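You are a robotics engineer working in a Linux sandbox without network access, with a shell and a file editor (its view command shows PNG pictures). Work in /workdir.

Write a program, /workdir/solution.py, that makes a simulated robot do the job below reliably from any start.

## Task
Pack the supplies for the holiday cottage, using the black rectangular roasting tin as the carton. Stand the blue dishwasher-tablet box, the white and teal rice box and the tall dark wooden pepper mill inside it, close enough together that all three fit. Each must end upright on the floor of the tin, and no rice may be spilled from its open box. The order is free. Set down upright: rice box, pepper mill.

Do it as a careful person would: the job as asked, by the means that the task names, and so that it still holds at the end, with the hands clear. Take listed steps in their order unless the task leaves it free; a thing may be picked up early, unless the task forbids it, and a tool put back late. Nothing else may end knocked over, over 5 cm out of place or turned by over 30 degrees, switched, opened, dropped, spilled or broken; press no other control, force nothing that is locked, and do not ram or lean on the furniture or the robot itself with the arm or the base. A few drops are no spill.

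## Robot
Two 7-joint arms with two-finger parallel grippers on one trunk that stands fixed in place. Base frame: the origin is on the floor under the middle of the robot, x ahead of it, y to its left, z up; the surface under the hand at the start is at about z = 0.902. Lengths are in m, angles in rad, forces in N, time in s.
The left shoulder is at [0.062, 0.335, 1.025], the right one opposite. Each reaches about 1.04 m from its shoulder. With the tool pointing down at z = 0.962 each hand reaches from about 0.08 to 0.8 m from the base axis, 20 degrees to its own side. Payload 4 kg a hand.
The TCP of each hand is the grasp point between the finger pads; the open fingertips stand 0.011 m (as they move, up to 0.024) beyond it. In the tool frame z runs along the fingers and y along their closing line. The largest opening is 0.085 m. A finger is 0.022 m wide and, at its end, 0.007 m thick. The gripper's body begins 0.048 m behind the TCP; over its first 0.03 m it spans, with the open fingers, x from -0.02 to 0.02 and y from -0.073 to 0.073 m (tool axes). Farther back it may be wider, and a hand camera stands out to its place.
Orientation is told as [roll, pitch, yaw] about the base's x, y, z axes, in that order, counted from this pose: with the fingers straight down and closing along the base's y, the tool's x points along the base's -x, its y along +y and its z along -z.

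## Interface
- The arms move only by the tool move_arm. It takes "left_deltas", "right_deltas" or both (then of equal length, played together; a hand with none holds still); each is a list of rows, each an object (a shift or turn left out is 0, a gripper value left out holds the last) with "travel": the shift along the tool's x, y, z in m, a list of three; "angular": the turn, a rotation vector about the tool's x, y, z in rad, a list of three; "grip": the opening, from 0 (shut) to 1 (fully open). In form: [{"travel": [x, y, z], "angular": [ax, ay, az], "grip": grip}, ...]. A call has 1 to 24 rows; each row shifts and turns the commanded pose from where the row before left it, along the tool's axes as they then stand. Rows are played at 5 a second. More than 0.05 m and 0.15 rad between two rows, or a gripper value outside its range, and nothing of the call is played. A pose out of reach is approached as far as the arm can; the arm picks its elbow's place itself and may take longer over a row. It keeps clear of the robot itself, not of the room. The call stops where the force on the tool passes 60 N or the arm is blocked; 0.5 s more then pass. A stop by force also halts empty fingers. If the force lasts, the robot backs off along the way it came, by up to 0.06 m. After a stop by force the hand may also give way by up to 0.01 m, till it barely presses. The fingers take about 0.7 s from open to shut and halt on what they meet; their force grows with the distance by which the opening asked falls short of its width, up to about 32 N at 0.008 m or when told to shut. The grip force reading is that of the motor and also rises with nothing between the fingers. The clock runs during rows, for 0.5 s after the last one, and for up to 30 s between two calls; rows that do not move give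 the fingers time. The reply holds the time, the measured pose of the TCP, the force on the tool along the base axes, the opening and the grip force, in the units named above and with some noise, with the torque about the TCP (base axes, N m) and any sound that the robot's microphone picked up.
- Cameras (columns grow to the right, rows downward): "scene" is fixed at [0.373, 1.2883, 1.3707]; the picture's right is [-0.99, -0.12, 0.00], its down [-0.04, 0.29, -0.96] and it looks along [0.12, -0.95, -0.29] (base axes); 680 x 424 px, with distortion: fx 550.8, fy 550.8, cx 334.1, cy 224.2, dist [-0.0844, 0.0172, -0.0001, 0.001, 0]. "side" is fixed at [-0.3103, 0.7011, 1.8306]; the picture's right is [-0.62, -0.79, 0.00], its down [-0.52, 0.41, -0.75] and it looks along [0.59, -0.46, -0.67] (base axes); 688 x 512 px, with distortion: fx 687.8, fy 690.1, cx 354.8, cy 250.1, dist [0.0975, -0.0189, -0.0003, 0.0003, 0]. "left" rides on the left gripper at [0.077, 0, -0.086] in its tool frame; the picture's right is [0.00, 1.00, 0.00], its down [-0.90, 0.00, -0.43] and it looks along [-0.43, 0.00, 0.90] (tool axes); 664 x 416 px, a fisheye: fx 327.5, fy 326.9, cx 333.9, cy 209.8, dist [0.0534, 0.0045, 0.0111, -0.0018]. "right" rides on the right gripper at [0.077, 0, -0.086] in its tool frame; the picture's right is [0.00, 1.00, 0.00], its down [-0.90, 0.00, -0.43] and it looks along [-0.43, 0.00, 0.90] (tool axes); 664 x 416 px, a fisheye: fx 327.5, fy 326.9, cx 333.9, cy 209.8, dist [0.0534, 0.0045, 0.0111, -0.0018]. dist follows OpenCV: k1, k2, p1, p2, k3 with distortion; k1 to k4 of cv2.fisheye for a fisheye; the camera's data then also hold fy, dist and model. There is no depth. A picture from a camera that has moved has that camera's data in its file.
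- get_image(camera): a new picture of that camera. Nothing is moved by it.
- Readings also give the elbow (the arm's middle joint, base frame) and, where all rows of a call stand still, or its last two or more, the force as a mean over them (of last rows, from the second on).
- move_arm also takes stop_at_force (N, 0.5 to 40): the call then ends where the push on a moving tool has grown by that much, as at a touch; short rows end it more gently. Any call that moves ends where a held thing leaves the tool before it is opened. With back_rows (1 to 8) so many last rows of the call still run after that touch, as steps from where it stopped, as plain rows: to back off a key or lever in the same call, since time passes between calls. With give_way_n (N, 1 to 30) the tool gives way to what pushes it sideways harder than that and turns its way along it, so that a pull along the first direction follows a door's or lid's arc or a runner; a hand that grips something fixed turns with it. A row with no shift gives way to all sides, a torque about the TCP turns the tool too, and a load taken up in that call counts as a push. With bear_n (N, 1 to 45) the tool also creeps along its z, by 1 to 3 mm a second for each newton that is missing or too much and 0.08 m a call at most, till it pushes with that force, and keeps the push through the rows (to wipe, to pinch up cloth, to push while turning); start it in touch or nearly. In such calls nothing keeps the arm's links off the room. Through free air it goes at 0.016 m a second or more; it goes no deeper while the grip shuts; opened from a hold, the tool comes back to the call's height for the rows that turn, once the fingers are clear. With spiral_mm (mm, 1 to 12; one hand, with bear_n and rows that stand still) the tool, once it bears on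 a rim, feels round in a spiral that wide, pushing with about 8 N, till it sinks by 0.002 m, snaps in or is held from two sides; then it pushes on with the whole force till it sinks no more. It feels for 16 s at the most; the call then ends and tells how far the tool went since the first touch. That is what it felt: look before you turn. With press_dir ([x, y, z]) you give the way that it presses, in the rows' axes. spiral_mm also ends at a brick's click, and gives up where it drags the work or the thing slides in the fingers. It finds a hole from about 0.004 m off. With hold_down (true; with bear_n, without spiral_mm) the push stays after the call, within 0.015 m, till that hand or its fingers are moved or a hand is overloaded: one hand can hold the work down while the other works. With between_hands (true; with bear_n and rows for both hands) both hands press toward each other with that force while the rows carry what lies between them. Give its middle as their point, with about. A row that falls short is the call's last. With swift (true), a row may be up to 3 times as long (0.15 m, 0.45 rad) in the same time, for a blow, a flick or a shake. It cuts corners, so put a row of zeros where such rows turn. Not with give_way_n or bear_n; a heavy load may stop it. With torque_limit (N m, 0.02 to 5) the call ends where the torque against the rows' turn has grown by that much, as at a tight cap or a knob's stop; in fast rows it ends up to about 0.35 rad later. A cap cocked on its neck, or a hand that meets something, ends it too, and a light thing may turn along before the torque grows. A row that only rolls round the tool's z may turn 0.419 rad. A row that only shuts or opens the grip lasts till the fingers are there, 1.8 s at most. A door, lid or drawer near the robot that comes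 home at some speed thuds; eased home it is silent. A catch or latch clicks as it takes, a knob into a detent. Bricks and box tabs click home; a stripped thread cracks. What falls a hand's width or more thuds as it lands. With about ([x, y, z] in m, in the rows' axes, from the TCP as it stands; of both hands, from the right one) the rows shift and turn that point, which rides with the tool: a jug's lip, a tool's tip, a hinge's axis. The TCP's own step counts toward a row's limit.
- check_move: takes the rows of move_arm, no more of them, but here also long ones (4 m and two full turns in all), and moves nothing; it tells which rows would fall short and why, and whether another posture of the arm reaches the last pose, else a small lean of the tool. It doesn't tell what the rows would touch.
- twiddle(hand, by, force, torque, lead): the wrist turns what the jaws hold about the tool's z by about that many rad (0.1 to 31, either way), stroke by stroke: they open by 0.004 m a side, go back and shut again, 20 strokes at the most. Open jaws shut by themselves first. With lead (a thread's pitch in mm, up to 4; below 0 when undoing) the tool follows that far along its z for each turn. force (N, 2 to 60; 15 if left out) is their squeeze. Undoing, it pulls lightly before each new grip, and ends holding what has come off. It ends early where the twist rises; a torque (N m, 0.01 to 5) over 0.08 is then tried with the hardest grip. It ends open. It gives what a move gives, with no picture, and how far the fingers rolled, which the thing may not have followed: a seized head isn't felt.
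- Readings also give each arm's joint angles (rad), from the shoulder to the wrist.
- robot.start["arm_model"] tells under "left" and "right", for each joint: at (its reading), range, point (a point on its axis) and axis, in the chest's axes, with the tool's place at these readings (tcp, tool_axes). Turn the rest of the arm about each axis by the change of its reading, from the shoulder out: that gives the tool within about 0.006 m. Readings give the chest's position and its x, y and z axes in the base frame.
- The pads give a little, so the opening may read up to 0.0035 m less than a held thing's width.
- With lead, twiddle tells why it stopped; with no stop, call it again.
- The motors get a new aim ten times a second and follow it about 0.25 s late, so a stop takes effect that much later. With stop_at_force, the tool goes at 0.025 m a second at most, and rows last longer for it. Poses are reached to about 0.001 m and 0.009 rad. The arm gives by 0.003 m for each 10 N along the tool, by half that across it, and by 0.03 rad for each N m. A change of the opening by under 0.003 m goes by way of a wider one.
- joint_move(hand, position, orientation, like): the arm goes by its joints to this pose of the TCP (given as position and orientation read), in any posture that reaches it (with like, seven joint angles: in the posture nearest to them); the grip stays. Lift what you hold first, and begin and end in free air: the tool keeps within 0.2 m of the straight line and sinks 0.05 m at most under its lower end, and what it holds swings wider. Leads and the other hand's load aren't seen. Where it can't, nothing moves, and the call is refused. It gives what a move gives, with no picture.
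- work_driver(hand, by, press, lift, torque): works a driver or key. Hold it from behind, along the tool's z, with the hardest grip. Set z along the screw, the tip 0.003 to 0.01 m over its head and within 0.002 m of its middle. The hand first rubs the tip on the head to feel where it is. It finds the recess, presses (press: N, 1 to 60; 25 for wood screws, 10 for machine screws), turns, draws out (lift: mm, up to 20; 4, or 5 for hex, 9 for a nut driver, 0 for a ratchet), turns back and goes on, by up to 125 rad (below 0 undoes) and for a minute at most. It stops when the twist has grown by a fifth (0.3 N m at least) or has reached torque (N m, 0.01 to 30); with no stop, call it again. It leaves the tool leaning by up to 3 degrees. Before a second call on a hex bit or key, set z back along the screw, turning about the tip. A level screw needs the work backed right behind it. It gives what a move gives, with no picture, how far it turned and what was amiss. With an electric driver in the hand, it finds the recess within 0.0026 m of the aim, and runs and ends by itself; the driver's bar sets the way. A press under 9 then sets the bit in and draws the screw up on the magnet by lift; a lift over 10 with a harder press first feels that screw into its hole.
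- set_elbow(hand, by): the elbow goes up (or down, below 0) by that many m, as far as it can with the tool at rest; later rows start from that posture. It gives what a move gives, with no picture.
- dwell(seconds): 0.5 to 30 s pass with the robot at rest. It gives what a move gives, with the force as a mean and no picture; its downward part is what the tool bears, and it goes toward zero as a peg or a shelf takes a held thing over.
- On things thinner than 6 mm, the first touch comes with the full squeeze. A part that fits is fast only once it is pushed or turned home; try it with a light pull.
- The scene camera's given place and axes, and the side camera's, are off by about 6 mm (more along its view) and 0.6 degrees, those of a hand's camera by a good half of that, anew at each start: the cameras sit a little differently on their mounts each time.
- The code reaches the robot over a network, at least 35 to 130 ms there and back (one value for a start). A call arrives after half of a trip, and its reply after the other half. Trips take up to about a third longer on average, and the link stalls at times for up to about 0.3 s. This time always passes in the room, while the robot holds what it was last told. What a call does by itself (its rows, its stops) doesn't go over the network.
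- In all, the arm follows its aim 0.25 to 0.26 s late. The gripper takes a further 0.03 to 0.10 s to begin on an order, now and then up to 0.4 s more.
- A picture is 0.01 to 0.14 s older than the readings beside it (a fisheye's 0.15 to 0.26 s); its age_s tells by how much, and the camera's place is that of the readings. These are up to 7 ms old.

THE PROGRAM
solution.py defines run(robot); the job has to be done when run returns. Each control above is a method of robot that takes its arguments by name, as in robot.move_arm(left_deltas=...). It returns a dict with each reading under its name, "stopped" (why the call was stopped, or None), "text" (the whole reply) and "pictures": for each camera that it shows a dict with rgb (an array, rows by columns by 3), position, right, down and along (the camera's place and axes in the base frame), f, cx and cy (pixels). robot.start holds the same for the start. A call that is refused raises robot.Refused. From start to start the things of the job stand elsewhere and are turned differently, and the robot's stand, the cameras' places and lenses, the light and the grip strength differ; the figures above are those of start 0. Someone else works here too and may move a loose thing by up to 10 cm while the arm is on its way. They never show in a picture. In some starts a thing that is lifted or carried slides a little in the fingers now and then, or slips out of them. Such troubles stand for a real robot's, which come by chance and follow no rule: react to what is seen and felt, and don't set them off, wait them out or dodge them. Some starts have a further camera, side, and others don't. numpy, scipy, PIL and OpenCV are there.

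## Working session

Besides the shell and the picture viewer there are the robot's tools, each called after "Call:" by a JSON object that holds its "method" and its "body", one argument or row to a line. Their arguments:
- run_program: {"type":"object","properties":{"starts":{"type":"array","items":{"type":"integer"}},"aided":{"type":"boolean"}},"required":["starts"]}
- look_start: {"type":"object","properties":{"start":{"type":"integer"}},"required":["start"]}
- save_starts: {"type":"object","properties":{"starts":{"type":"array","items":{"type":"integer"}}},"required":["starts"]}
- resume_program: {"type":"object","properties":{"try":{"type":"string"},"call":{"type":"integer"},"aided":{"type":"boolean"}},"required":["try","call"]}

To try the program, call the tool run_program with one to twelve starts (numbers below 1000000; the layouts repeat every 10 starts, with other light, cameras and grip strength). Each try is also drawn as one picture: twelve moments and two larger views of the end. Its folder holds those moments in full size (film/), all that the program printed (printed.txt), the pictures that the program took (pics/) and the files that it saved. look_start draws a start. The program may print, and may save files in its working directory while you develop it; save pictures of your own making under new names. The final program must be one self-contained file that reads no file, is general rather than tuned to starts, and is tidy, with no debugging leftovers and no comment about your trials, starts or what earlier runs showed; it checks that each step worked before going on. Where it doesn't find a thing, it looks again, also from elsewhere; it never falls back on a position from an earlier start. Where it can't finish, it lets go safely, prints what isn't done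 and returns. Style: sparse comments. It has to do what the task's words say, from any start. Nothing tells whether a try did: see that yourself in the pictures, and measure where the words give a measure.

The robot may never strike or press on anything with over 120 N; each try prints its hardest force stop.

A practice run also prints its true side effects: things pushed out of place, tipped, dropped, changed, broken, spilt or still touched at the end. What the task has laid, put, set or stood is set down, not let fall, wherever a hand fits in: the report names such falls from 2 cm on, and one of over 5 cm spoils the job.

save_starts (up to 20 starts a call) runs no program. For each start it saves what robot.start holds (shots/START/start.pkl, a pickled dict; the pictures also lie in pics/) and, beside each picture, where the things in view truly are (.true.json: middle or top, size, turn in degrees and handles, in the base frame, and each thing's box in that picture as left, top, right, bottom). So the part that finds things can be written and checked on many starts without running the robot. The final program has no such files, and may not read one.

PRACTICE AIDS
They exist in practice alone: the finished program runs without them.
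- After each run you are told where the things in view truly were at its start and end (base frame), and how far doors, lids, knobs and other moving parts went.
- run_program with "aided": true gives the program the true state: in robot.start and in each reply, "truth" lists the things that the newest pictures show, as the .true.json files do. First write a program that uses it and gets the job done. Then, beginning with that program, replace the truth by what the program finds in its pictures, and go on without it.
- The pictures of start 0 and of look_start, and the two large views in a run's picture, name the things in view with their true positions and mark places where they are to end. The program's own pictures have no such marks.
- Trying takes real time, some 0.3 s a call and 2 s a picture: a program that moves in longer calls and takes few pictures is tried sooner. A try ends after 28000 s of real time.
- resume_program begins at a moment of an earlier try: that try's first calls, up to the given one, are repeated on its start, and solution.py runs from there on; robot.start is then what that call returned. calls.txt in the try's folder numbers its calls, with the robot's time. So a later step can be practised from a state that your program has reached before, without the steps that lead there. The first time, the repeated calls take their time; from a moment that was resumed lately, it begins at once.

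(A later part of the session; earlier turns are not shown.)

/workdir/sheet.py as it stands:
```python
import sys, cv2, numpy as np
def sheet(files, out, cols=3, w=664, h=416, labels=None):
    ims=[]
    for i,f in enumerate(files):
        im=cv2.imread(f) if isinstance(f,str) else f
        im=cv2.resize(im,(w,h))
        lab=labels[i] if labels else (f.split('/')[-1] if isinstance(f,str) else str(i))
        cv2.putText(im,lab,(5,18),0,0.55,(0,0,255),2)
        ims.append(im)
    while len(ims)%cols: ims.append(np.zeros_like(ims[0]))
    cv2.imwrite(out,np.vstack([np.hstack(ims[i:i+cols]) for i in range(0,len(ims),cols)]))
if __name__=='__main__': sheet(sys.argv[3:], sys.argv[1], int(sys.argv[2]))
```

```bash
cd /workdir && sed -n 358,626p main.py
```

```text
TIN_FLOOR, TIN_DEPTH = Solid('floor', 0.246, 0.15, 0, 0.015), 0.063
SLOTS = {RICE: (-0.09, 0.002, -np.pi / 2), TABLETS: (0.029, -0.031, 0), MILL: (0.06, 0.041, -1.45)}
GATES = {RICE: (0, -0.15, 0), TABLETS: (0, -0.15, 0), MILL: (0.075, 0.02, 0)}
# The width between the pads, and by how much less they are asked to close: the cartons crush easily.
GRIPS = {RICE: (0.047, 0.0045), TABLETS: (0.07, 0.005), MILL: (0.044, 0.009)}


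def gap(a, spot_a, b, spot_b):
    """The room between two footprints; below 0 where they overlap."""
    return min(a.distance(spot_a, placed(spot_b, b.footprint)).min(),
               b.distance(spot_b, placed(spot_a, a.footprint)).min())


def edges(view, thing, spot, reach):
    """Where the picture has the thing's outline, within reach of where the spot puts it."""
    at, ahead, outside = view.project(thing.outline(spot, view))
    tangent = (ahead - at) / np.linalg.norm(ahead - at + 1e-9, axis=-1, keepdims=True)
    normal = tangent[..., ::-1] * [1, -1]
    scale = ((outside - at) * normal).sum(-1, keepdims=True)
    normal, ticks = normal * np.sign(scale), np.linspace(-1, 1, 41)
    steps = ticks * np.clip(abs(scale) * reach / 0.001, 2.5, 40)
    line = at[..., None, :] + steps[..., None] * normal[..., None, :]
    before, after = (np.mean([view.colours(line + (k * normal + t * tangent)[..., None, :]) for t in (-2, 0, 2)], 0)
                     for k in (-1.2, 1.2))
    rise = contrast(after - before, thing.tint) * (sample(view.free, line) > 0.99)
    rise *= (rise >= np.roll(rise, 1, -1)) & (rise >= np.roll(rise, -1, -1)) & (abs(ticks) < 1)
    pick = np.argmax(rise * (1 - 0.6 * ticks ** 2), -1)[..., None]
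    strength = np.take_along_axis(rise / ((after + before).mean(0) / 2 + 0.1), pick, -1)[..., 0]
    seen = sample(view.free, at) > 0.99
    weight = ramp(strength, 0, 0.15) * seen
    return at + np.take_along_axis(steps, pick, -1) * normal, normal / np.maximum(1, abs(scale) / 2), weight, seen


def fit(views, thing, guess, spread=STANDING):
    """Fits the outline to the pictures. Gives a score from 0 to 1, or UNSEEN, and the spot."""
    spot, spread = guess.copy(), np.array(spread)
    for reach in (0.008, 0.005, 0.003, 0.002):
        at, normal, weight, seen = map(np.array, zip(*[edges(view, thing, spot, reach) for view in views]))

        def misses(s):
            return ((np.array([view.project(thing.outline(s, view)[0]) for view in views]) - at) * normal).sum(-1)

        slopes = np.array([(misses(spot + 1e-5 * d) - misses(spot)).ravel() / 1e-5 for d in np.eye(6)])
        for _ in range(5):
            miss = misses(spot).ravel()
            pull = slopes * 0.2 * weight.ravel() / (1 + (miss / (500 * reach)) ** 2)
            spot -= np.linalg.solve(pull @ slopes.T + np.diag(spread ** -2), pull @ miss + (spot - guess) / spread ** 2)
    count = seen.sum((0, 2))
    shown = count >= 4
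    if not (shown[::2].any() and shown[1::2].any()) or shown.sum() < 3 and thing is not TIN:
        return UNSEEN, spot
    sides = (weight * (abs(misses(spot)) < 2)).sum((0, 2))[shown] / count[shown]
    return (0.75 * sides.mean() + 0.25 * sides.min()) * min(1, thing.likeness(views, spot) / 0.8), spot


def best_fit(views, thing, guesses, spread=STANDING):
    return max((fit(views, thing, guess, spread) for guess in guesses), key=lambda f: f[0], default=(UNSEEN, None))


def find_ledge(views, z):
    """The middle of the sink's white ledge, where it borders the wooden counter ahead of the robot."""
    edge = [spot_of(x, -0.02, z, yaw) for x in np.arange(0.2, 0.56, 0.002) for yaw in np.linspace(-0.2, 0.2, 21)]

    def strip(depths, test):
        points = np.array(list(itertools.product(depths, np.linspace(-0.24, 0.16, 9), [0])))
        return share(views, np.array([placed(spot, points) for spot in edge]), test)

    score = strip((-0.002, -0.006, -0.012), wooden) * strip((0.002, 0.006, 0.03, 0.055), white)
    return compose(edge[score.argmax()], spot_of(0.041)) if score.max() > 0.4 else None


# Arms

class Arm:
    def __init__(self, robot, side):
        self.robot, self.side, self.mount, self.casts = robot, side, np.zeros(6), []
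        self.sign = 1 if side == 'left' else -1
        self.shoulder = np.add(robot.start['chest position'], robot.start['arm_model'][side]['point'][1])
        self.rest = spot_of(0.45, 0.33 * self.sign, TRAVEL_Z, 0, -0.45)
        self.asked = JAWS
        self.read(robot.start)

    def read(self, reply):
        turn = Rot.from_euler('xyz', reply[self.side + '_orientation']).as_matrix() @ HOME_AXES @ TOOL_AXES
        self.spot = self.unwound(np.r_[reply[self.side + '_position'], Rot.from_matrix(turn).as_euler('ZYX')])
        self.opening, self.squeeze = reply[self.side + '_opening'], reply[self.side + '_grasp_force']
        self.joints = np.array(reply[self.side + '_joint angles'])
        return not reply.get('stopped')

    def bearing(self, spot):
        return np.arctan2(spot[1] - self.shoulder[1], spot[0] - self.shoulder[0])

    def unwound(self, spot):
        return np.r_[spot[:3], wrap(spot[3], self.bearing(spot)), spot[4:]]

    def margin(self, spot):
        """Above 0 where the arm's length and its wrist allow the spot; 1 is ample."""
        back = turn_of(spot)[:, 2]
        wrist = spot[:3] + WRIST * back - self.shoulder
        span = np.linalg.norm(wrist)
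        way = wrist / span
        up = [0, 0, 1] - way[2] * way
        slant = np.arccos(np.clip((0.3143 ** 2 + span ** 2 - 0.4208 ** 2) / (2 * 0.3143 * span), -1, 1))
        bend = np.arccos(np.clip((up / np.linalg.norm(up) * np.sin(slant) - way * np.cos(slant)) @ back, -1, 1))
        twist = abs(self.unwound(spot)[3] - np.arctan2(way[1], way[0]))
        return min((0.733 - span) / 0.02, (span - 0.25) / 0.02, (2.04 - bend) / 0.1, (2.9 - twist) / 0.2)

    def reachable(self, spot):
        """The spot, with the fingers tipped away from the shoulder as far as the reach needs."""
        c, s = unit(self.bearing(spot) - spot[3])
        options = [spot + tip * spot_of(pitch=-c, roll=s) for tip in np.arange(0, 0.9, 0.02)]
        return max(options, key=lambda option: min(self.margin(option), 0.3))

    def viewpoint(self, target, aside, back):
        """A spot at travelling height from which the camera faces the target."""
        heading, options = self.bearing(target) + aside, []
        for lean in np.arange(CAMERA_TILT + back, 1.2, 0.05):
            ahead, _, above = placed(spot_of(pitch=-lean), CAMERA)
            ahead += (TRAVEL_Z + above - target[2]) * np.tan(lean - CAMERA_TILT + 0.03)
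            options.append(spot_of(*(target[:2] - ahead * unit(heading)), TRAVEL_Z, heading, -lean))
        return max(options, key=lambda option: min(self.margin(option), 0.6))

    def posture(self, spot):
        """Rough joint angles of the posture that margin() assumes: the elbow high, the camera outward."""
        bearing = self.bearing(placed(spot, [0, 0, WRIST]))
        return np.array([-self.sign * bearing, 0.1, 0, 1.15, 0, 1.45, self.sign * (bearing - spot[3])])

    def play(self, rows, **limits):
        return self.read(self.robot.move_arm(**{self.side + '_deltas': rows}, **limits))

    def go(self, *path, step=0.04, turn=0.13, opening=None, touch=None):
        """Moves through the spots in straight lines. False if the arm was stopped or fell short."""
        spots, rows = [self.spot], []
        for end in map(self.unwound, path):
            start, change = spots[-1], end - spots[-1]
            count = int(np.ceil(max(np.linalg.norm(change[:3]) / step, np.linalg.norm(change[3:]) / turn, 1)))
            spots += [start + change * t for t in np.r_[(np.arange(count) + 0.5) / count, 1]]
        for a, b in zip(spots, spots[1:]):
            axes = turn_of(a) @ TOOL_AXES
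            rows.append({'travel': ((b - a)[:3] @ axes).tolist(),
                         'angular': Rot.from_matrix(axes.T @ turn_of(b) @ TOOL_AXES).as_rotvec().tolist()})
        rows += [{'travel': [0, 0, 0]} for _ in range(3)]
        if opening is not None:
            rows[0]['grip'] = min(opening / JAWS, 1)
        limits = {'stop_at_force': touch} if touch else {}
        return all(self.play(rows[i:i + 24], **limits) and unlike(spots[:i + 25][-1], self.spot) < 0.01
                   for i in range(0, len(rows), 24))

    def grip(self, opening):
        self.asked = opening
        self.play([{'grip': min(opening / JAWS, 1)}, {'travel': [0, 0, 0]}, {'travel': [0, 0, 0]}])

    def holding(self):
        """Whether something is between the pads. Tightens a slack grip by one step."""
        if 2 < self.squeeze < 12:
            self.grip(self.asked - 0.0032)
        return self.squeeze > 5

    def swing(self, spot):
        """Goes by the joints to the spot, into the usual posture."""
        angles = Rot.from_matrix(turn_of(spot) @ TOOL_AXES @ HOME_AXES).as_euler('xyz')
        with contextlib.suppress(self.robot.Refused):
            self.read(self.robot.joint_move(hand=self.side, position=spot[:3].tolist(), orientation=angles.tolist(),
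                                            like=self.posture(spot).tolist()))

    def travel(self, spot):
        """Goes up, then over everything to above the spot, and rights the elbow if it has wandered."""
        if self.spot[2] < TRAVEL_Z - 0.01:
            self.go(self.reachable(at_height(self.spot, TRAVEL_Z)))
        top = self.reachable(at_height(spot, max(spot[2], TRAVEL_Z)))
        self.go(top, opening=JAWS)
        if abs(self.joints - self.posture(self.spot))[[0, 2]].max() > 0.45:
            self.swing(self.spot)
            self.go(top)

    def unfold(self):
        self.go(at_height(self.spot, max(self.spot[2], 1.2)))
        self.swing(self.rest)
        self.travel(self.rest)

    def look(self):
        """Gives a view without the fingers, and one for what is between them."""
        picture = self.robot.get_image(camera=self.side)['pictures'][self.side]
        self.casts.append(colour_cast(picture['rgb']))
        close = View(picture, self.mount, self.spot, np.median(self.casts, 0)).without([placed(self.spot, PALM)])
        return close.without([placed(self.spot, part) for part in finger_parts(self.opening)]), close


def finger_room(hand, opening, box, spot):
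    """The least distance between the fingers and a box, whose top flaps lean inward."""
    points = placed(hand, np.vstack([(t * part + (1 - t) * part[:, None]).reshape(-1, 3)
                                     for part in finger_parts(opening) for t in (0.25, 0.5)]))
    above = points[:, 2] - spot[2]
    return np.maximum(box.distance(spot, points) + 0.004 * ramp(above, -0.02, 0), above).min()


# The job

class Job:
    def __init__(self, robot):
        self.left, self.right = Arm(robot, 'left'), Arm(robot, 'right')
        self.spots, self.ledge, self.verge, self.blocked = {}, None, np.inf, []
        self.arm, self.held = self.left, None
        self.grasp = self.first_grasp = self.first_seen = None

    def use(self, arm):
        if arm is not self.arm:
            self.arm.travel(self.arm.rest)
            self.arm = arm

    def survey(self, arm, things, area, tours):
        """Looks around, calibrates the camera and finds the things; takes a further tour if it must."""
        self.use(arm)
        views = []
        for tour in tours:
            for x, y, heading, lean in tour:
                arm.travel(spot_of(x, y, TRAVEL_Z, heading, -lean))
                views.append(arm.look()[0])
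            calibrated = calibrate(views)
            for thing, rise in itertools.product(things, (0, 0.015, -0.015)):
                if thing not in self.spots:
                    guesses = thing.guesses(views, raised(area, thing.height + rise), 0.35)[:4]
                    score, spot = best_fit(views, thing, guesses, (0.02, 0.02, 0.01, 0.2, 1e-4, 1e-4))
                    if score > GOOD_FIT:
                        self.spots[thing] = spot
            if arm is self.right:
                self.ledge = find_ledge(views, area[2] + 0.008)
            missing = [thing.name for thing in things if thing not in self.spots]
            missing += ["sink's ledge"] * (arm is self.right and self.ledge is None)
            if calibrated and not missing:
                return
        if missing:
            raise Stuck(f"cannot find the {' or the '.join(missing)}")

    def seek(self, thing, views, reach):
        """The fit where the thing was last or a plainly better one, within reach and on no other thing."""
        last, covers = self.spots[thing], [t for t in SLOTS if t is self.held or thing is TIN]
        views = [view.without([placed(self.spots[t], t.hull) for t in covers]) for view in views]
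        score, spot = fit(views, thing, last)
        stayed = apart(spot, last) < 0.006
        if not reach or score == UNSEEN or stayed and score > SURE_FIT:
            return score, spot
        others = [(t, fit(views, t, self.spots[t])) for t in SLOTS if t is not thing and t not in covers]
        others = [(t, place) for t, (match, place) in others if match > FAIR_FIT and apart(place, self.spots[t]) < 0.006]
        guesses = (guess for guess in thing.guesses(views, last, reach)
                   if all(gap(thing, guess, *other) > -0.012 for other in others))
        found = best_fit(views, thing, itertools.islice(guesses, 4))
        return found if found[0] > score + 0.1 * stayed else (score, spot)

    def update(self, thing, views, reach=0.0):
        """Takes over the thing's spot from the views; a single one must leave no doubt that it has moved."""
        score, spot = self.seek(thing, views, reach)
        moved = apart(spot, self.spots[thing]) > 0.008
        needed = FAIR_FIT if not moved else GOOD_FIT if len(views) > 1 else SURE_FIT
        if score < needed or moved and not reach:
            return False
        self.spots[thing] = levelled(spot)
        return True

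    def has_moved(self, thing, view):
        score, spot = self.seek(thing, [view], 0.12)
        return UNSEEN < score < POOR_FIT or score > SURE_FIT and apart(spot, self.spots[thing]) > 0.012

    def locate(self, *things):
        """Looks at the things from above, and from other sides until all are found."""
        missing, views = list(things), []
        for aside, back in ((0, 0), (0, 0.2), (0.7, 0.1), (-0.7, 0.1), (1.2, 0), (-1.2, 0), (0, 0.35)):
            self.arm.travel(self.arm.viewpoint(np.mean([self.spots[t] for t in missing], 0), aside, back))
            views.append(self.arm.look()[0])
```

```bash
cd /workdir && grep -n -E "INJECT|pack \(|pick \(|Stopped" runs/017_start88/dev.txt | cut -c1-170; ls runs/017_start88
```

```text
45:  75.6 pack (rice box) 
59:  90.9     pick (rice box, [0.492 -0.324 1.076 1.567 0.000 0.000], [0.000 0.000 -0.032 0.000 -0.200 0.000], 0.062) 
126: 145.1     pick (rice box, [0.398 -0.021 1.084 4.708 0.000 0.000], [0.000 0.000 -0.032 0.000 -0.200 0.000], 0.062) 
133: 156.3       INJECT (hover, rice box, left, (0.030, 0))
174: 187.3     pick (rice box, [0.398 -0.021 1.084 4.711 0.000 0.000], [0.000 0.000 -0.032 0.000 -0.200 0.000], 0.062) 
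242: 238.0 pack (tablet box) 
252: 242.3     pick (tablet box, [0.613 -0.251 1.079 -0.226 0.000 0.000], [0.000 0.000 -0.032 0.000 -0.200 0.000], 0.085) 
294: 275.8     pick (tablet box, [0.613 -0.250 1.079 -0.228 0.000 0.000], [0.000 0.000 -0.032 0.000 -0.200 0.000], 0.085) 
364: 332.8     pick (tablet box, [0.393 -0.019 1.088 -1.565 0.000 0.000], [0.000 0.000 -0.032 0.000 -0.200 0.000], 0.085) 
371: 344.0       INJECT (hover, tablet box, left, (0, 0.050))
426: 376.8     pick (tablet box, [0.396 0.100 1.089 -1.569 0.000 0.000], [0.000 0.000 -0.032 0.000 -0.200 0.000], 0.085) 
449: 400.2     INJECT (enter, tablet box, (-0.030, 0.030))
511: 436.1     pick (tablet box, [0.399 0.150 1.087 -1.563 0.000 0.000], [0.000 0.000 -0.032 0.000 -0.200 0.000], 0.085) 
584: 484.8 pack (pepper mill) 
609: 491.5     pick (pepper mill, [0.822 0.432 1.122 0.000 0.000 0.000], [0.000 0.000 -0.045 0.000 -0.750 0.000], 0.062) 
616: 500.1       INJECT (hover, pepper mill, left, (0, 0.025))
629: 510.6     INJECT (enter, pepper mill, (-0.030, 0.030))
703:Stopped: lost sight of the pepper mill.
calls.txt
dev.txt
film
film.png
log.pkl
pics
printed.txt
solution.py
```

```bash
cd /workdir && sed -n 605,706p runs/017_start88/dev.txt | sed 's/ -\?0\.000 -\?0\.000\]/]/g; s/  */ /g; s/\b0\.\([0-9][0-9][0-9]\)/.\1/g' | cut -c1-200
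```

```text
 491.5 update (pepper mill, (view), .140) 
 491.5 fit pepper mill 1.00 [.822 .432 1.122 .000] ERR u-0.2 v1.0 z0.5 a0.0 tilt0
 491.5 -> update True
 491.5 to_tin (pepper mill) 
 491.5 pick (pepper mill, [.822 .432 1.122 .000], [.000 .000 -.045 .000 -.750 .000], .062) 
 493.5 go left [.792 .432 1.270 .000 -.750 .000] off m1.2 F[-0.2, -0.7, -0.1] o0.0848 g0.0 J-0.2 0.6 0.1 0.5 -0.2 1.2 0.2
 500.1 go left [.792 .432 1.157 .000 -.750 .000] 5 off m4.7 F[0.3, 0.1, -0.5] o0.062 g0.1 J-0.2 0.5 0.0 1.0 -0.2 0.8 0.3
 500.1 look #74
 500.1 update (pepper mill, (view)) 
 500.1 fit pepper mill 1.00 [.821 .432 1.122 -.000] ERR u-0.5 v1.0 z-0.1 a0.0 tilt0
 500.1 -> update True
 500.1 INJECT (hover, pepper mill, left, (0, .025))
 505.7 TRUTH pepper mill [.824, 0.44, .984] -90.0 7
 506.9 go left [.821 .457 1.077 -.000 -.750 -.000] 3 off m5.2 F[-0.8, 0.0, 0.0] o0.062 g0.5 J-0.2 0.6 -0.0 1.1 -0.3 0.7 0.4
 508.4 TRUTH pepper mill [.828, .456, .982] -91.0 0
 508.4 grip .0350 -> o0.0448 g23.5 F[-0.1, -1.4, 2.0]
 508.4 look #75
 508.4 fit pepper mill 1.00 [.827 .457 1.122 .004 -.010 -.001] ERR u-0.8 v1.1 z-1.0 a0.0 tilt0
 508.4 -> pick True
 510.6 TRUTH pepper mill [.829, .458, 1.001] -92.0 0
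 510.6 go left [.820 .457 1.097 -.000 -.751 .000] off m4.8 F[-0.1, -0.3, -1.6] o0.0448 g23.1 J-0.2 0.6 0.0 1.1 -0.2 0.7 0.4
 510.6 look #76
 510.6 fit pepper mill 1.00 [.828 .459 1.142 -.006 -.012 .000] ERR u-1.1 v1.3 z-0.3 a0.0 tilt0 [1.0, 1.0, 1.0, 0.1]
 510.6 carry slide [.297 .000 -.401 .000]
 510.6 INJECT (enter, pepper mill, (-.030, .030))
 510.6 enter (pepper mill, [.821 .457 1.122 -.000], [.510 .461 1.126 -1.451]) 
 513.8 TRUTH pepper mill [.832, .528, .973] -108.0 50
 513.8 STOP stopped in row 11 (left hand): the held thing left the tool; the comma []
 513.8 go left [.821 .457 1.226 -.000 -.751 .000] off m1.3 F[0.2, 0.6, -0.5] o0.0356 g0.1 J-0.2 0.7 0.1 0.6 -0.2 1.2 0.2
 515.3 grip .0590 -> o0.0591 g0.0 F[0.3, -0.9, -0.1]
 515.3 carry GONE slide [.297 .000 -.401 .000]
 515.3 let_go () 
 515.3 locate (pepper mill) 
 517.1 go left [.819 .457 1.270 .004 -.770 .003] off m0.3 F[-0.5, 0.5, 0.1] o0.0591 g0.1 J-0.2 0.8 0.1 0.3 -0.2 1.4 0.2
 519.1 go left [.750 .446 1.270 .159 -.645 .000] off m1.1 F[-0.8, 0.2, -0.1] o0.0852 g0.0 J-0.1 0.6 0.1 0.5 -0.1 1.4 0.0
 519.1 look #77
 519.1 update (pepper mill, (view), .140) 
 519.1 fit pepper mill 0.26 [.823 .461 1.124 .004] ERR u-8.6 v-66.7 z10.4 a0.0 tilt50
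 519.1 fit rice box -1.00 [.358 .423 1.073 -1.577] ERR u-31.8 v-31.1 z-7.5 a-0.4 tilt0
 519.1 fit tablet box -1.00 [.481 .391 1.085 -.004] ERR u-27.3 v30.1 z0.7 a-0.2 tilt0
 519.1 fit pepper mill 0.60 [.814 .387 1.124 .004] ERR u-18.0 v-140.6 z10.1 a0.0 tilt50 [0.6, 0.54, 0.47, 0.48]
 519.1 -> update False
 521.4 go left [.750 .446 1.270 .159 -.645 .000] off m1.1 F[0.4, 0.6, 0.2] o0.0852 g0.0 J-0.1 0.6 0.1 0.5 -0.1 1.4 0.0
 521.4 look #78
 521.4 update (pepper mill, (view, view), .170) 
 521.4 fit pepper mill 0.26 [.823 .462 1.124 .004] ERR u-8.8 v-66.5 z10.3 a0.0 tilt50
 521.4 fit rice box -1.00 [.358 .423 1.073 -1.577] ERR u-31.8 v-31.1 z-7.5 a-0.4 tilt0
 521.4 fit tablet box -1.00 [.481 .391 1.085 -.004] ERR u-27.3 v30.1 z0.7 a-0.2 tilt0
 521.4 fit pepper mill 0.55 [.814 .386 1.124 .004] ERR u-18.1 v-142.0 z10.2 a0.0 tilt50 [0.55, -1.0, 0.01, 0.48]
 521.4 -> update False
 525.4 go left [.750 .377 1.270 .859 -.845 .000] off m0.9 F[-0.5, -0.4, -0.1] o0.0852 g0.1 J0.4 0.7 0.5 0.5 0.3 1.5 -0.9
 526.1 swing J0.4 0.7 0.5 0.5 0.3 1.5 -0.9 None
 527.7 go left [.750 .377 1.270 .859 -.845 .000] off m0.9 F[-0.1, 0.3, -0.4] o0.0852 g0.1 J0.4 0.7 0.5 0.5 0.3 1.5 -0.9
 527.7 look #79
 527.7 update (pepper mill, (view, view), .200) 
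 527.7 fit pepper mill 0.24 [.824 .454 1.124 .004] ERR u-8.0 v-74.1 z9.7 a0.0 tilt50
 527.7 fit rice box -1.00 [.358 .423 1.073 -1.577] ERR u-31.8 v-31.1 z-7.5 a-0.4 tilt0
 527.7 fit tablet box -1.00 [.481 .391 1.085 -.004] ERR u-27.3 v30.1 z0.7 a-0.2 tilt0
 527.7 fit pepper mill 0.39 [.674 .530 1.124 .004] ERR u-157.7 v2.3 z10.4 a0.0 tilt50 [0.39, 0.28, 0.24, 0.37]
 527.7 -> update False
 532.7 go left [.728 .512 1.270 -.541 -.845 .000] off m0.9 F[-0.6, 0.0, 0.1] o0.0852 g0.0 J-0.7 0.7 -0.5 0.5 -0.3 1.5 0.9
 534.5 swing J-0.6 0.7 -0.1 0.5 -0.7 1.5 1.0 None
 536.1 go left [.728 .512 1.270 -.541 -.845 .000] off m0.9 F[0.6, 0.8, 0.2] o0.0852 g0.0 J-0.6 0.7 -0.1 0.4 -0.7 1.5 1.0
 536.1 look #80
 536.1 update (pepper mill, (view, view), .230) 
 536.1 fit pepper mill 0.22 [.823 .453 1.124 .004] ERR u-8.9 v-75.4 z10.4 a0.0 tilt50
 536.1 fit rice box -1.00 [.358 .423 1.073 -1.577] ERR u-31.8 v-31.1 z-7.5 a-0.4 tilt0
 536.1 fit tablet box -1.00 [.481 .391 1.085 -.004] ERR u-27.3 v30.1 z0.7 a-0.2 tilt0
 536.1 fit pepper mill 0.64 [.819 .564 1.126 .004] ERR u-13.3 v35.6 z11.6 a0.0 tilt50 [0.18, 0.64, 0.36, 0.32]
 536.1 -> update False
 542.4 go left [.779 .267 1.270 1.359 -1.237 -.358] off [2.299 -1.406 .100 .326 -1.030 3.545] m0.5 F[0.7, -0.1, 0.2] o0.0852 g0.0 J0.7 1.0 1.3 0.4 0.1 1.4 -1.2
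 545.0 swing J0.6 1.0 0.6 0.3 0.7 1.5 -1.3 None
 546.6 go left [.779 .267 1.270 1.359 -1.237 -.358] off m0.5 F[0.4, -0.2, 0.6] o0.0852 g0.1 J0.6 0.9 0.6 0.5 0.7 1.4 -1.3
 546.6 look #81
 546.6 update (pepper mill, (view, view), .260) 
 546.6 fit pepper mill 0.24 [.823 .453 1.126 .004] ERR u-8.8 v-75.1 z11.9 a0.0 tilt50
 546.6 fit rice box -1.00 [.358 .423 1.073 -1.577] ERR u-31.8 v-31.1 z-7.5 a-0.4 tilt0
 546.6 fit tablet box -1.00 [.481 .391 1.085 -.004] ERR u-27.3 v30.1 z0.7 a-0.2 tilt0
 546.6 fit pepper mill 0.37 [.835 .566 1.124 .004] ERR u2.6 v38.2 z9.6 a0.0 tilt50 [0.37, 0.35, 0.25, 0.22]
 546.6 -> update False
 554.4 go left [.721 .625 1.270 -1.041 -1.237 .358] off m0.5 F[-0.5, 0.2, -0.5] o0.0852 g0.1 J-1.0 1.1 -1.6 0.3 0.3 1.5 1.2
 558.4 swing J-0.9 1.0 -0.5 0.3 -0.8 1.5 1.4 None
 559.9 go left [.721 .625 1.270 -1.041 -1.237 .358] off m0.5 F[0.1, -0.5, 0.4] o0.0852 g0.0 J-0.9 1.0 -0.5 0.3 -0.8 1.5 1.3
 559.9 look #82
 559.9 update (pepper mill, (view, view), .290) 
 559.9 fit pepper mill 0.21 [.825 .456 1.124 .004] ERR u-7.3 v-72.0 z9.9 a0.0 tilt50
 559.9 fit rice box -1.00 [.358 .423 1.073 -1.577] ERR u-31.8 v-31.1 z-7.5 a-0.4 tilt0
 559.9 fit tablet box -1.00 [.478 .389 1.085 .020] ERR u-30.0 v28.3 z0.8 a1.2 tilt0
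 559.9 fit pepper mill 0.42 [.758 .413 1.125 .004] ERR u-74.4 v-115.4 z10.6 a0.0 tilt50 [0.23, 0.29, 0.42, -1.0]
 559.9 -> update False
 565.0 go left [.724 .442 1.270 .159 -.795 .000] off m4.4 F[0.3, -0.4, -1.4] o0.0852 g0.1 J-0.1 0.3 0.2 1.0 -0.1 1.0 0.1
 565.0 look #83
 565.0 update (pepper mill, (view, view), .320) 
 565.0 fit pepper mill 0.11 [.820 .458 1.126 .004] ERR u-12.3 v-70.2 z12.0 a0.0 tilt50
 565.0 fit rice box -1.00 [.358 .423 1.073 -1.577] ERR u-31.8 v-31.1 z-7.5 a-0.4 tilt0
 565.0 fit tablet box -1.00 [.478 .389 1.085 .021] ERR u-29.8 v28.3 z0.8 a1.2 tilt0
 565.0 fit pepper mill 0.45 [.775 .416 1.125 .004] ERR u-57.5 v-111.7 z10.5 a0.0 tilt50 [0.41, 0.31, 0.3, 0.45]
 565.0 -> update False
Stopped: lost sight of the pepper mill.
 565.0 let_go () 
 569.8 go left [.450 .330 1.270 .000 -.450 .000] off m5.8 F[-0.9, -0.4, -1.3] o0.0852 g0.1 J0.1 -0.1 0.1 1.3 0.0 1.5 0.0
 569.8 packed (rice box) 
```

View /workdir/runs/017_start88/film.png

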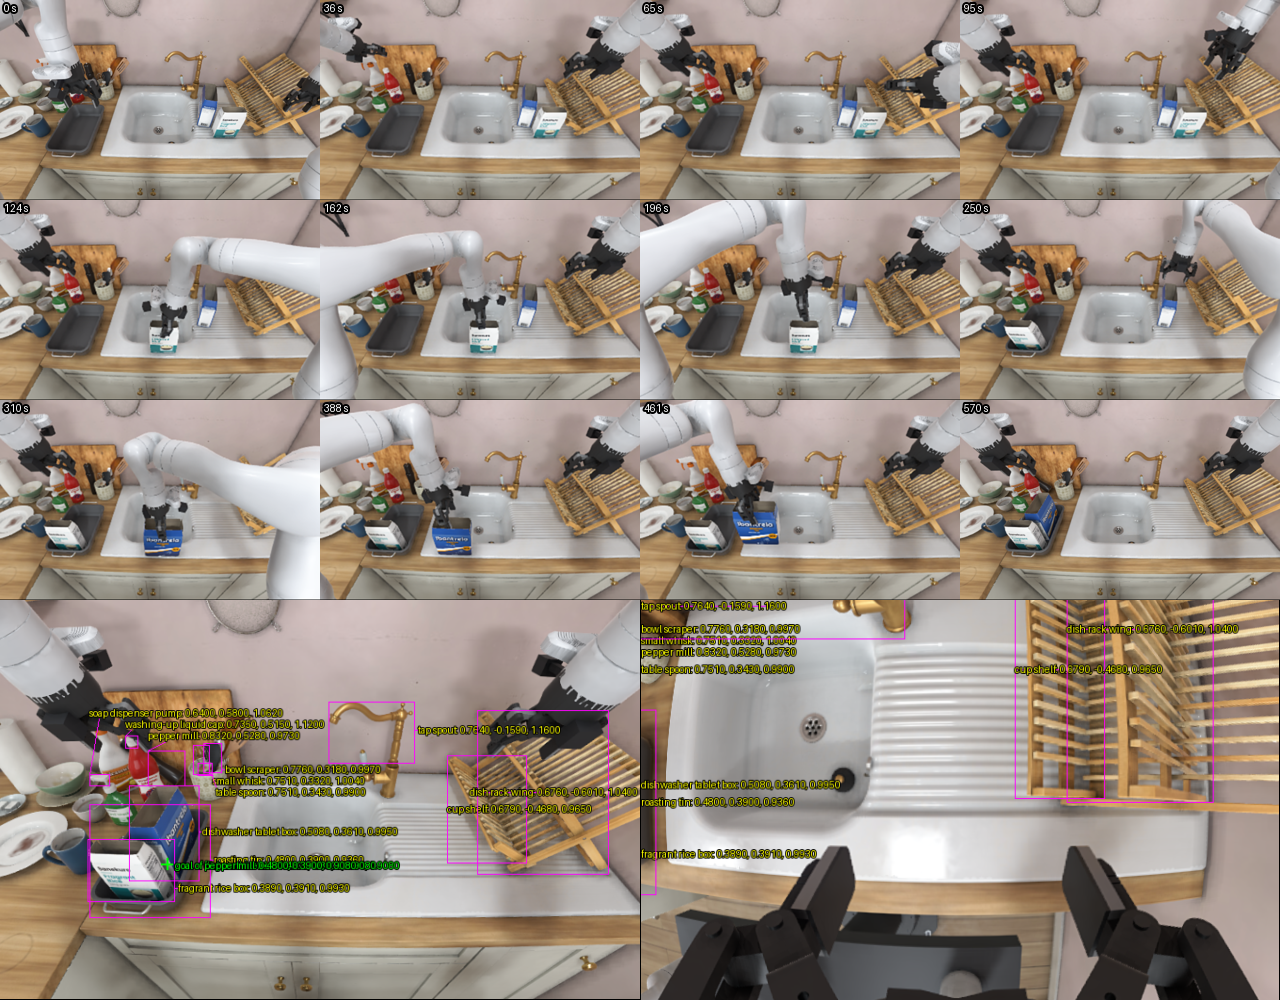

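```bash
cd /workdir && for f in runs/*/dev.txt; do n=$(grep -c "held thing left" $f); if [ $n -gt 0 ]; then echo "== $f"; grep -B6 -A2 "held thing left" $f | grep -v -E "look|fit|update" | sed 's/ -\?0\.000 -\?0\.000\]/]/g; s/  */ /g; s/\b0\.\([0-9][0-9][0-9]\)/.\1/g' | cut -c1-150; fi; done
```

```text
== runs/007_start1/dev.txt
 323.6 go left [.873 .480 1.099 .000 -.896 .000] off m4.4 F[-0.1, -0.7, -1.9] o0.0445 g17.7
 323.6 carry slide [.423 .000 -.206 .000]
 323.6 enter (pepper mill, [.872 .480 1.122 .000]) 
 326.2 TRUTH pepper mill [0.88, 0.48, .983] -91.0 2
 326.2 STOP stopped in row 8 (left hand): the held thing left the tool; the comman []
 326.2 go left [.873 .480 1.229 .000 -.896 .000] off [1.477 -1.976 -22.694 -3.593 -1 4] m1.2 F[0.4, 0.3, 0.0] o0.0347 g0.1
 327.9 grip .0590 -> o0.059 g0.0 F[-0.1, 0.2, 0.1]
== runs/017_start88/dev.txt
 510.6 carry slide [.297 .000 -.401 .000]
 510.6 INJECT (enter, pepper mill, (-.030, .030))
 510.6 enter (pepper mill, [.821 .457 1.122 -.000], [.510 .461 1.126 -1.451]) 
 513.8 TRUTH pepper mill [.832, .528, .973] -108.0 50
 513.8 STOP stopped in row 11 (left hand): the held thing left the tool; the comma []
 513.8 go left [.821 .457 1.226 -.000 -.751 .000] off m1.3 F[0.2, 0.6, -0.5] o0.0356 g0.1 J-0.2 0.7 0.1 0.6 -0.2 1.2 0.2
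 515.3 grip .0590 -> o0.0591 g0.0 F[0.3, -0.9, -0.1]
```

```bash
cd /workdir && for f in runs/*/dev.txt; do awk -v f=$f '/ pick \(/{match($0,/pick \([a-z ]*/); th=substr($0,RSTART+6,RLENGTH-6); n=0; prev=0} /carry .*slide/{n++; match($0,/slide \[.*\]/); s=substr($0,RSTART+7,RLENGTH-8); split(s,a," "); d=a[3]-prev; if (d>4||d<-4) print f,$1,th,"carry#"n,"dz",d,"dx",a[1]; prev=a[3]}' $f; done; cat runs/017_start88/printed.txt | tail -20
```

```text
runs/007_start1/dev.txt 221.2 tablet box carry#2 dz 4.516 dx 0.240
runs/007_start1/dev.txt 280.6 tablet box carry#4 dz 6.782 dx 0.788
runs/007_start1/dev.txt 284.4 tablet box carry#5 dz 16.381 dx 0.964
runs/007_start7/dev.txt 254.9 tablet box carry#2 dz 10.326 dx -0.155
runs/007_start7/dev.txt 262.2 tablet box carry#4 dz 6.114 dx -0.421
runs/007_start7/dev.txt 304.4 pepper mill carry#1 dz 21.636 dx 0.665
runs/007_start7/dev.txt 346.3 pepper mill carry#3 dz 4.186 dx 7.323
runs/007_start8/dev.txt 257.1 tablet box carry#1 dz 19.181 dx 1.469
runs/007_start8/dev.txt 350.5 pepper mill carry#1 dz 20.781 dx -1.195
runs/007_start9/dev.txt 146.0 rice box carry#1 dz 20.546 dx -4.251
runs/007_start9/dev.txt 244.3 tablet box carry#2 dz 7.586 dx -0.179
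runs/007_start9/dev.txt 249.4 tablet box carry#3 dz 5.276 dx -0.511
runs/007_start9/dev.txt 295.7 tablet box carry#2 dz 5.462 dx -0.029
runs/007_start9/dev.txt 302.9 tablet box carry#4 dz 5.474 dx 0.264
runs/009_start7/dev.txt 201.6 tablet box carry#1 dz 27.279 dx 0.615
runs/009_start7/dev.txt 235.1 tablet box carry#1 dz 27.168 dx -2.142
runs/009_start7/dev.txt 268.1 tablet box carry#1 dz 26.071 dx -0.669
runs/009_start7/dev.txt 354.4 tablet box carry#2 dz 4.916 dx -0.062
runs/012_start7/dev.txt 171.8 rice box carry#5 dz 4.261 dx 0.226
runs/012_start7/dev.txt 273.2 tablet box carry#1 dz 20.632 dx 0.838
runs/012_start7/dev.txt 312.4 tablet box carry#1 dz 20.253 dx 0.265
runs/012_start7/dev.txt 360.0 tablet box carry#4 dz 6.622 dx -0.048
runs/012_start7/dev.txt 468.9 pepper mill carry#1 dz 16.841 dx -0.024
runs/012_start7/dev.txt 713.7 pepper mill carry#2 dz 14.553 dx 0.225
runs/012_start7/dev.txt 758.3 pepper mill carry#1 dz 14.783 dx 1.011
runs/014_start117/dev.txt 168.6 rice box carry#2 dz 4.152 dx 0.407
runs/014_start117/dev.txt 282.7 tablet box carry#2 dz 4.132 dx -0.166
runs/015_start72/dev.txt 173.5 rice box carry#3 dz 6.489 dx 0.458
runs/015_start72/dev.txt 176.1 rice box carry#4 dz 5.539 dx 0.206
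runs/015_start72/dev.txt 280.1 tablet box carry#2 dz 5.56 dx 0.887
runs/015_start76/dev.txt 121.2 rice box carry#2 dz 18.629 dx -3.545
runs/015_start76/dev.txt 221.3 rice box carry#1 dz 21.138 dx -1.026
runs/015_start76/dev.txt 272.7 rice box carry#2 dz 5.556 dx 0.352
runs/015_start76/dev.txt 388.3 tablet box carry#3 dz 4.201 dx -0.451
runs/015_start79/dev.txt 288.8 tablet box carry#1 dz 19.682 dx 2.843
runs/017_start80/dev.txt 134.0 rice box carry#3 dz 9.358 dx -0.745
runs/017_start80/dev.txt 190.8 rice box carry#4 dz 4.777 dx 0.047
runs/017_start80/dev.txt 248.6 rice box carry#5 dz 4.248 dx 0.221
runs/017_start80/dev.txt 297.9 tablet box carry#2 dz 5.3 dx 0.117
runs/017_start80/dev.txt 302.5 tablet box carry#3 dz 7.207 dx -0.124
runs/017_start80/dev.txt 351.9 tablet box carry#1 dz 21.134 dx 0.937
runs/017_start80/dev.txt 408.6 tablet box carry#4 dz 7.073 dx 0.394
runs/017_start88/dev.txt 121.4 rice box carry#3 dz 5.894 dx 0.799
runs/017_start88/dev.txt 220.7 rice box carry#5 dz 5.025 dx -0.341
runs/017_start88/dev.txt 264.0 tablet box carry#1 dz 28.006 dx -0.624
runs/017_start88/dev.txt 412.9 tablet box carry#5 dz 4.722 dx -0.197
Stopped: lost sight of the pepper mill. Not packed: pepper mill. looks 84 t 569.8 picks 9 short 0 swings 13 moved 1
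```

```bash
cd /workdir && cat show.py | head -50; python show.py 017_start88 74 75 76 77 79 80; ls runs/017_start88/film; tail -45 runs/017_start88/calls.txt | head -22 | cut -c1-250
```

```text
import sys,pickle,cv2,numpy as np
from sheet import sheet
import main as M
def load(run):
    L=pickle.load(open(f'runs/{run}/log.pkl','rb')); C={'left':[],'right':[]}
    for l in L: C[l['side']].append(M.colour_cast(l['pic']['rgb'][::3,::3])); l['cast']=np.median(C[l['side']],0)
    return L
def views(L,i):
    l=L[i]; close=M.View(l['pic'],l['mount'],l['spot'],l['cast']).without([M.placed(l['spot'],M.PALM)])
    return close.without([M.placed(l['spot'],p) for p in M.finger_parts(l['opening'])]),close
TH={t.name:t for t in (M.RICE,M.TABLETS,M.MILL,M.TIN)}
def true_spot(l,name):
    t=l['truth'][name]; T=TH[name]
    return M.spot_of(*t['centre'][:2],t['centre'][2]-t['size'][2]/2+T.height,np.radians(t['yaw']))
def draw(L,i,spots=None,mask=False):
    l=L[i]; v=views(L,i)[0]; im=l['pic']['rgb'][...,::-1].copy()
    if mask: im=(im*(0.4+0.6*v.free[...,None])).astype(np.uint8)
    for n,s in (spots or {}).items():
        for p in v.project(TH[n].outline(s,v)[0]).reshape(-1,2): cv2.circle(im,(int(p[0]),int(p[1])),1,(0,255,0),-1)
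    return im
if __name__=='__main__':
    L=load(sys.argv[1]); idx=[int(a) for a in sys.argv[2:]]
    sheet([draw(L,i) for i in idx],'v/s.png',2 if len(idx)<=4 else 3,*((664,416) if len(idx)<=4 else (498,312)),labels=[str(i) for i in idx])
00_0s.png
01_36s.png
02_65s.png
03_95s.png
04_124s.png
05_162s.png
06_196s.png
07_250s.png
08_310s.png
09_388s.png
10_461s.png
11_570s.png
231 477.8 s move_arm
232 480.6 s move_arm
233 482.8 s move_arm
234 484.8 s move_arm
235 484.9 s get_image
236 487.4 s move_arm
237 487.5 s get_image
238 491.5 s move_arm
239 491.6 s get_image
240 493.5 s move_arm
241 498.9 s move_arm
242 500.1 s move_arm
243 500.1 s get_image
244 505.7 s move_arm
245 506.9 s move_arm
246 508.4 s move_arm
247 508.5 s get_image
248 510.6 s move_arm
249 510.6 s get_image
250 513.8 s move_arm
251 515.3 s move_arm
252 517.1 s move_arm
```

View /workdir/v/s.png

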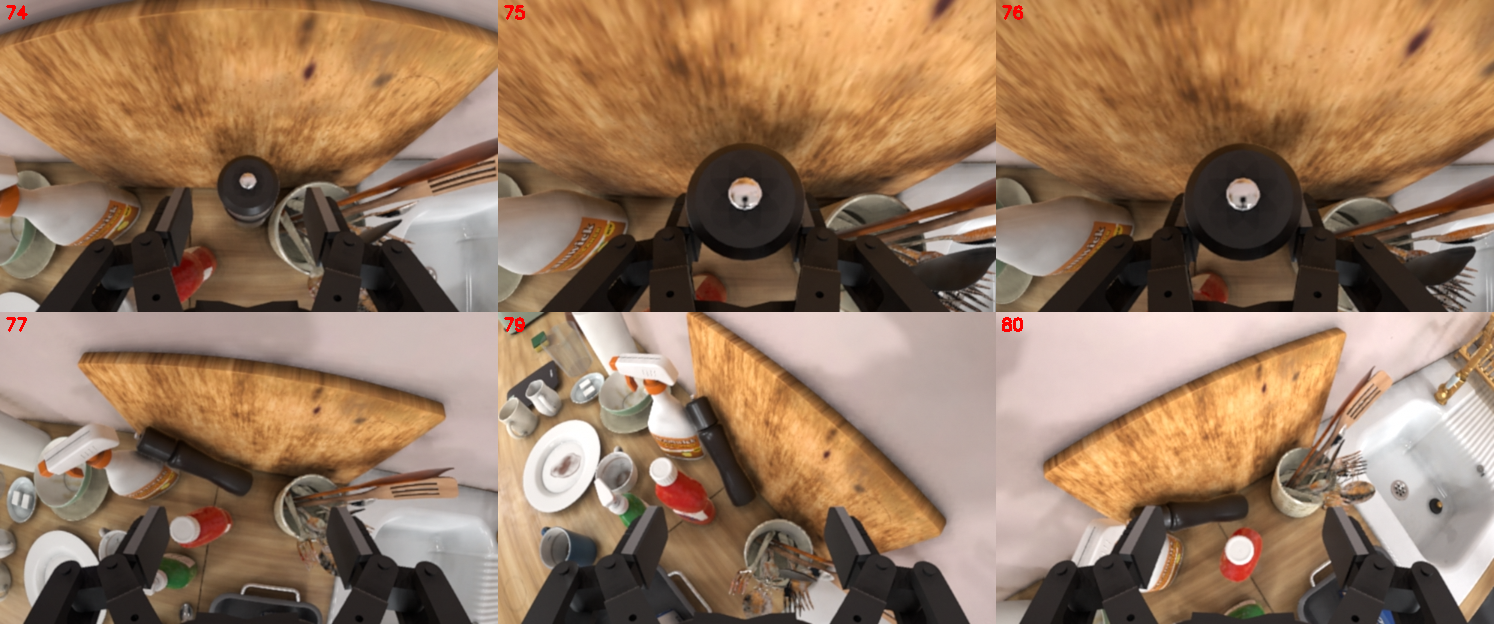

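```bash
cd /workdir && cat main.py devtail.py > solution.py
```

```text
(no output)
```

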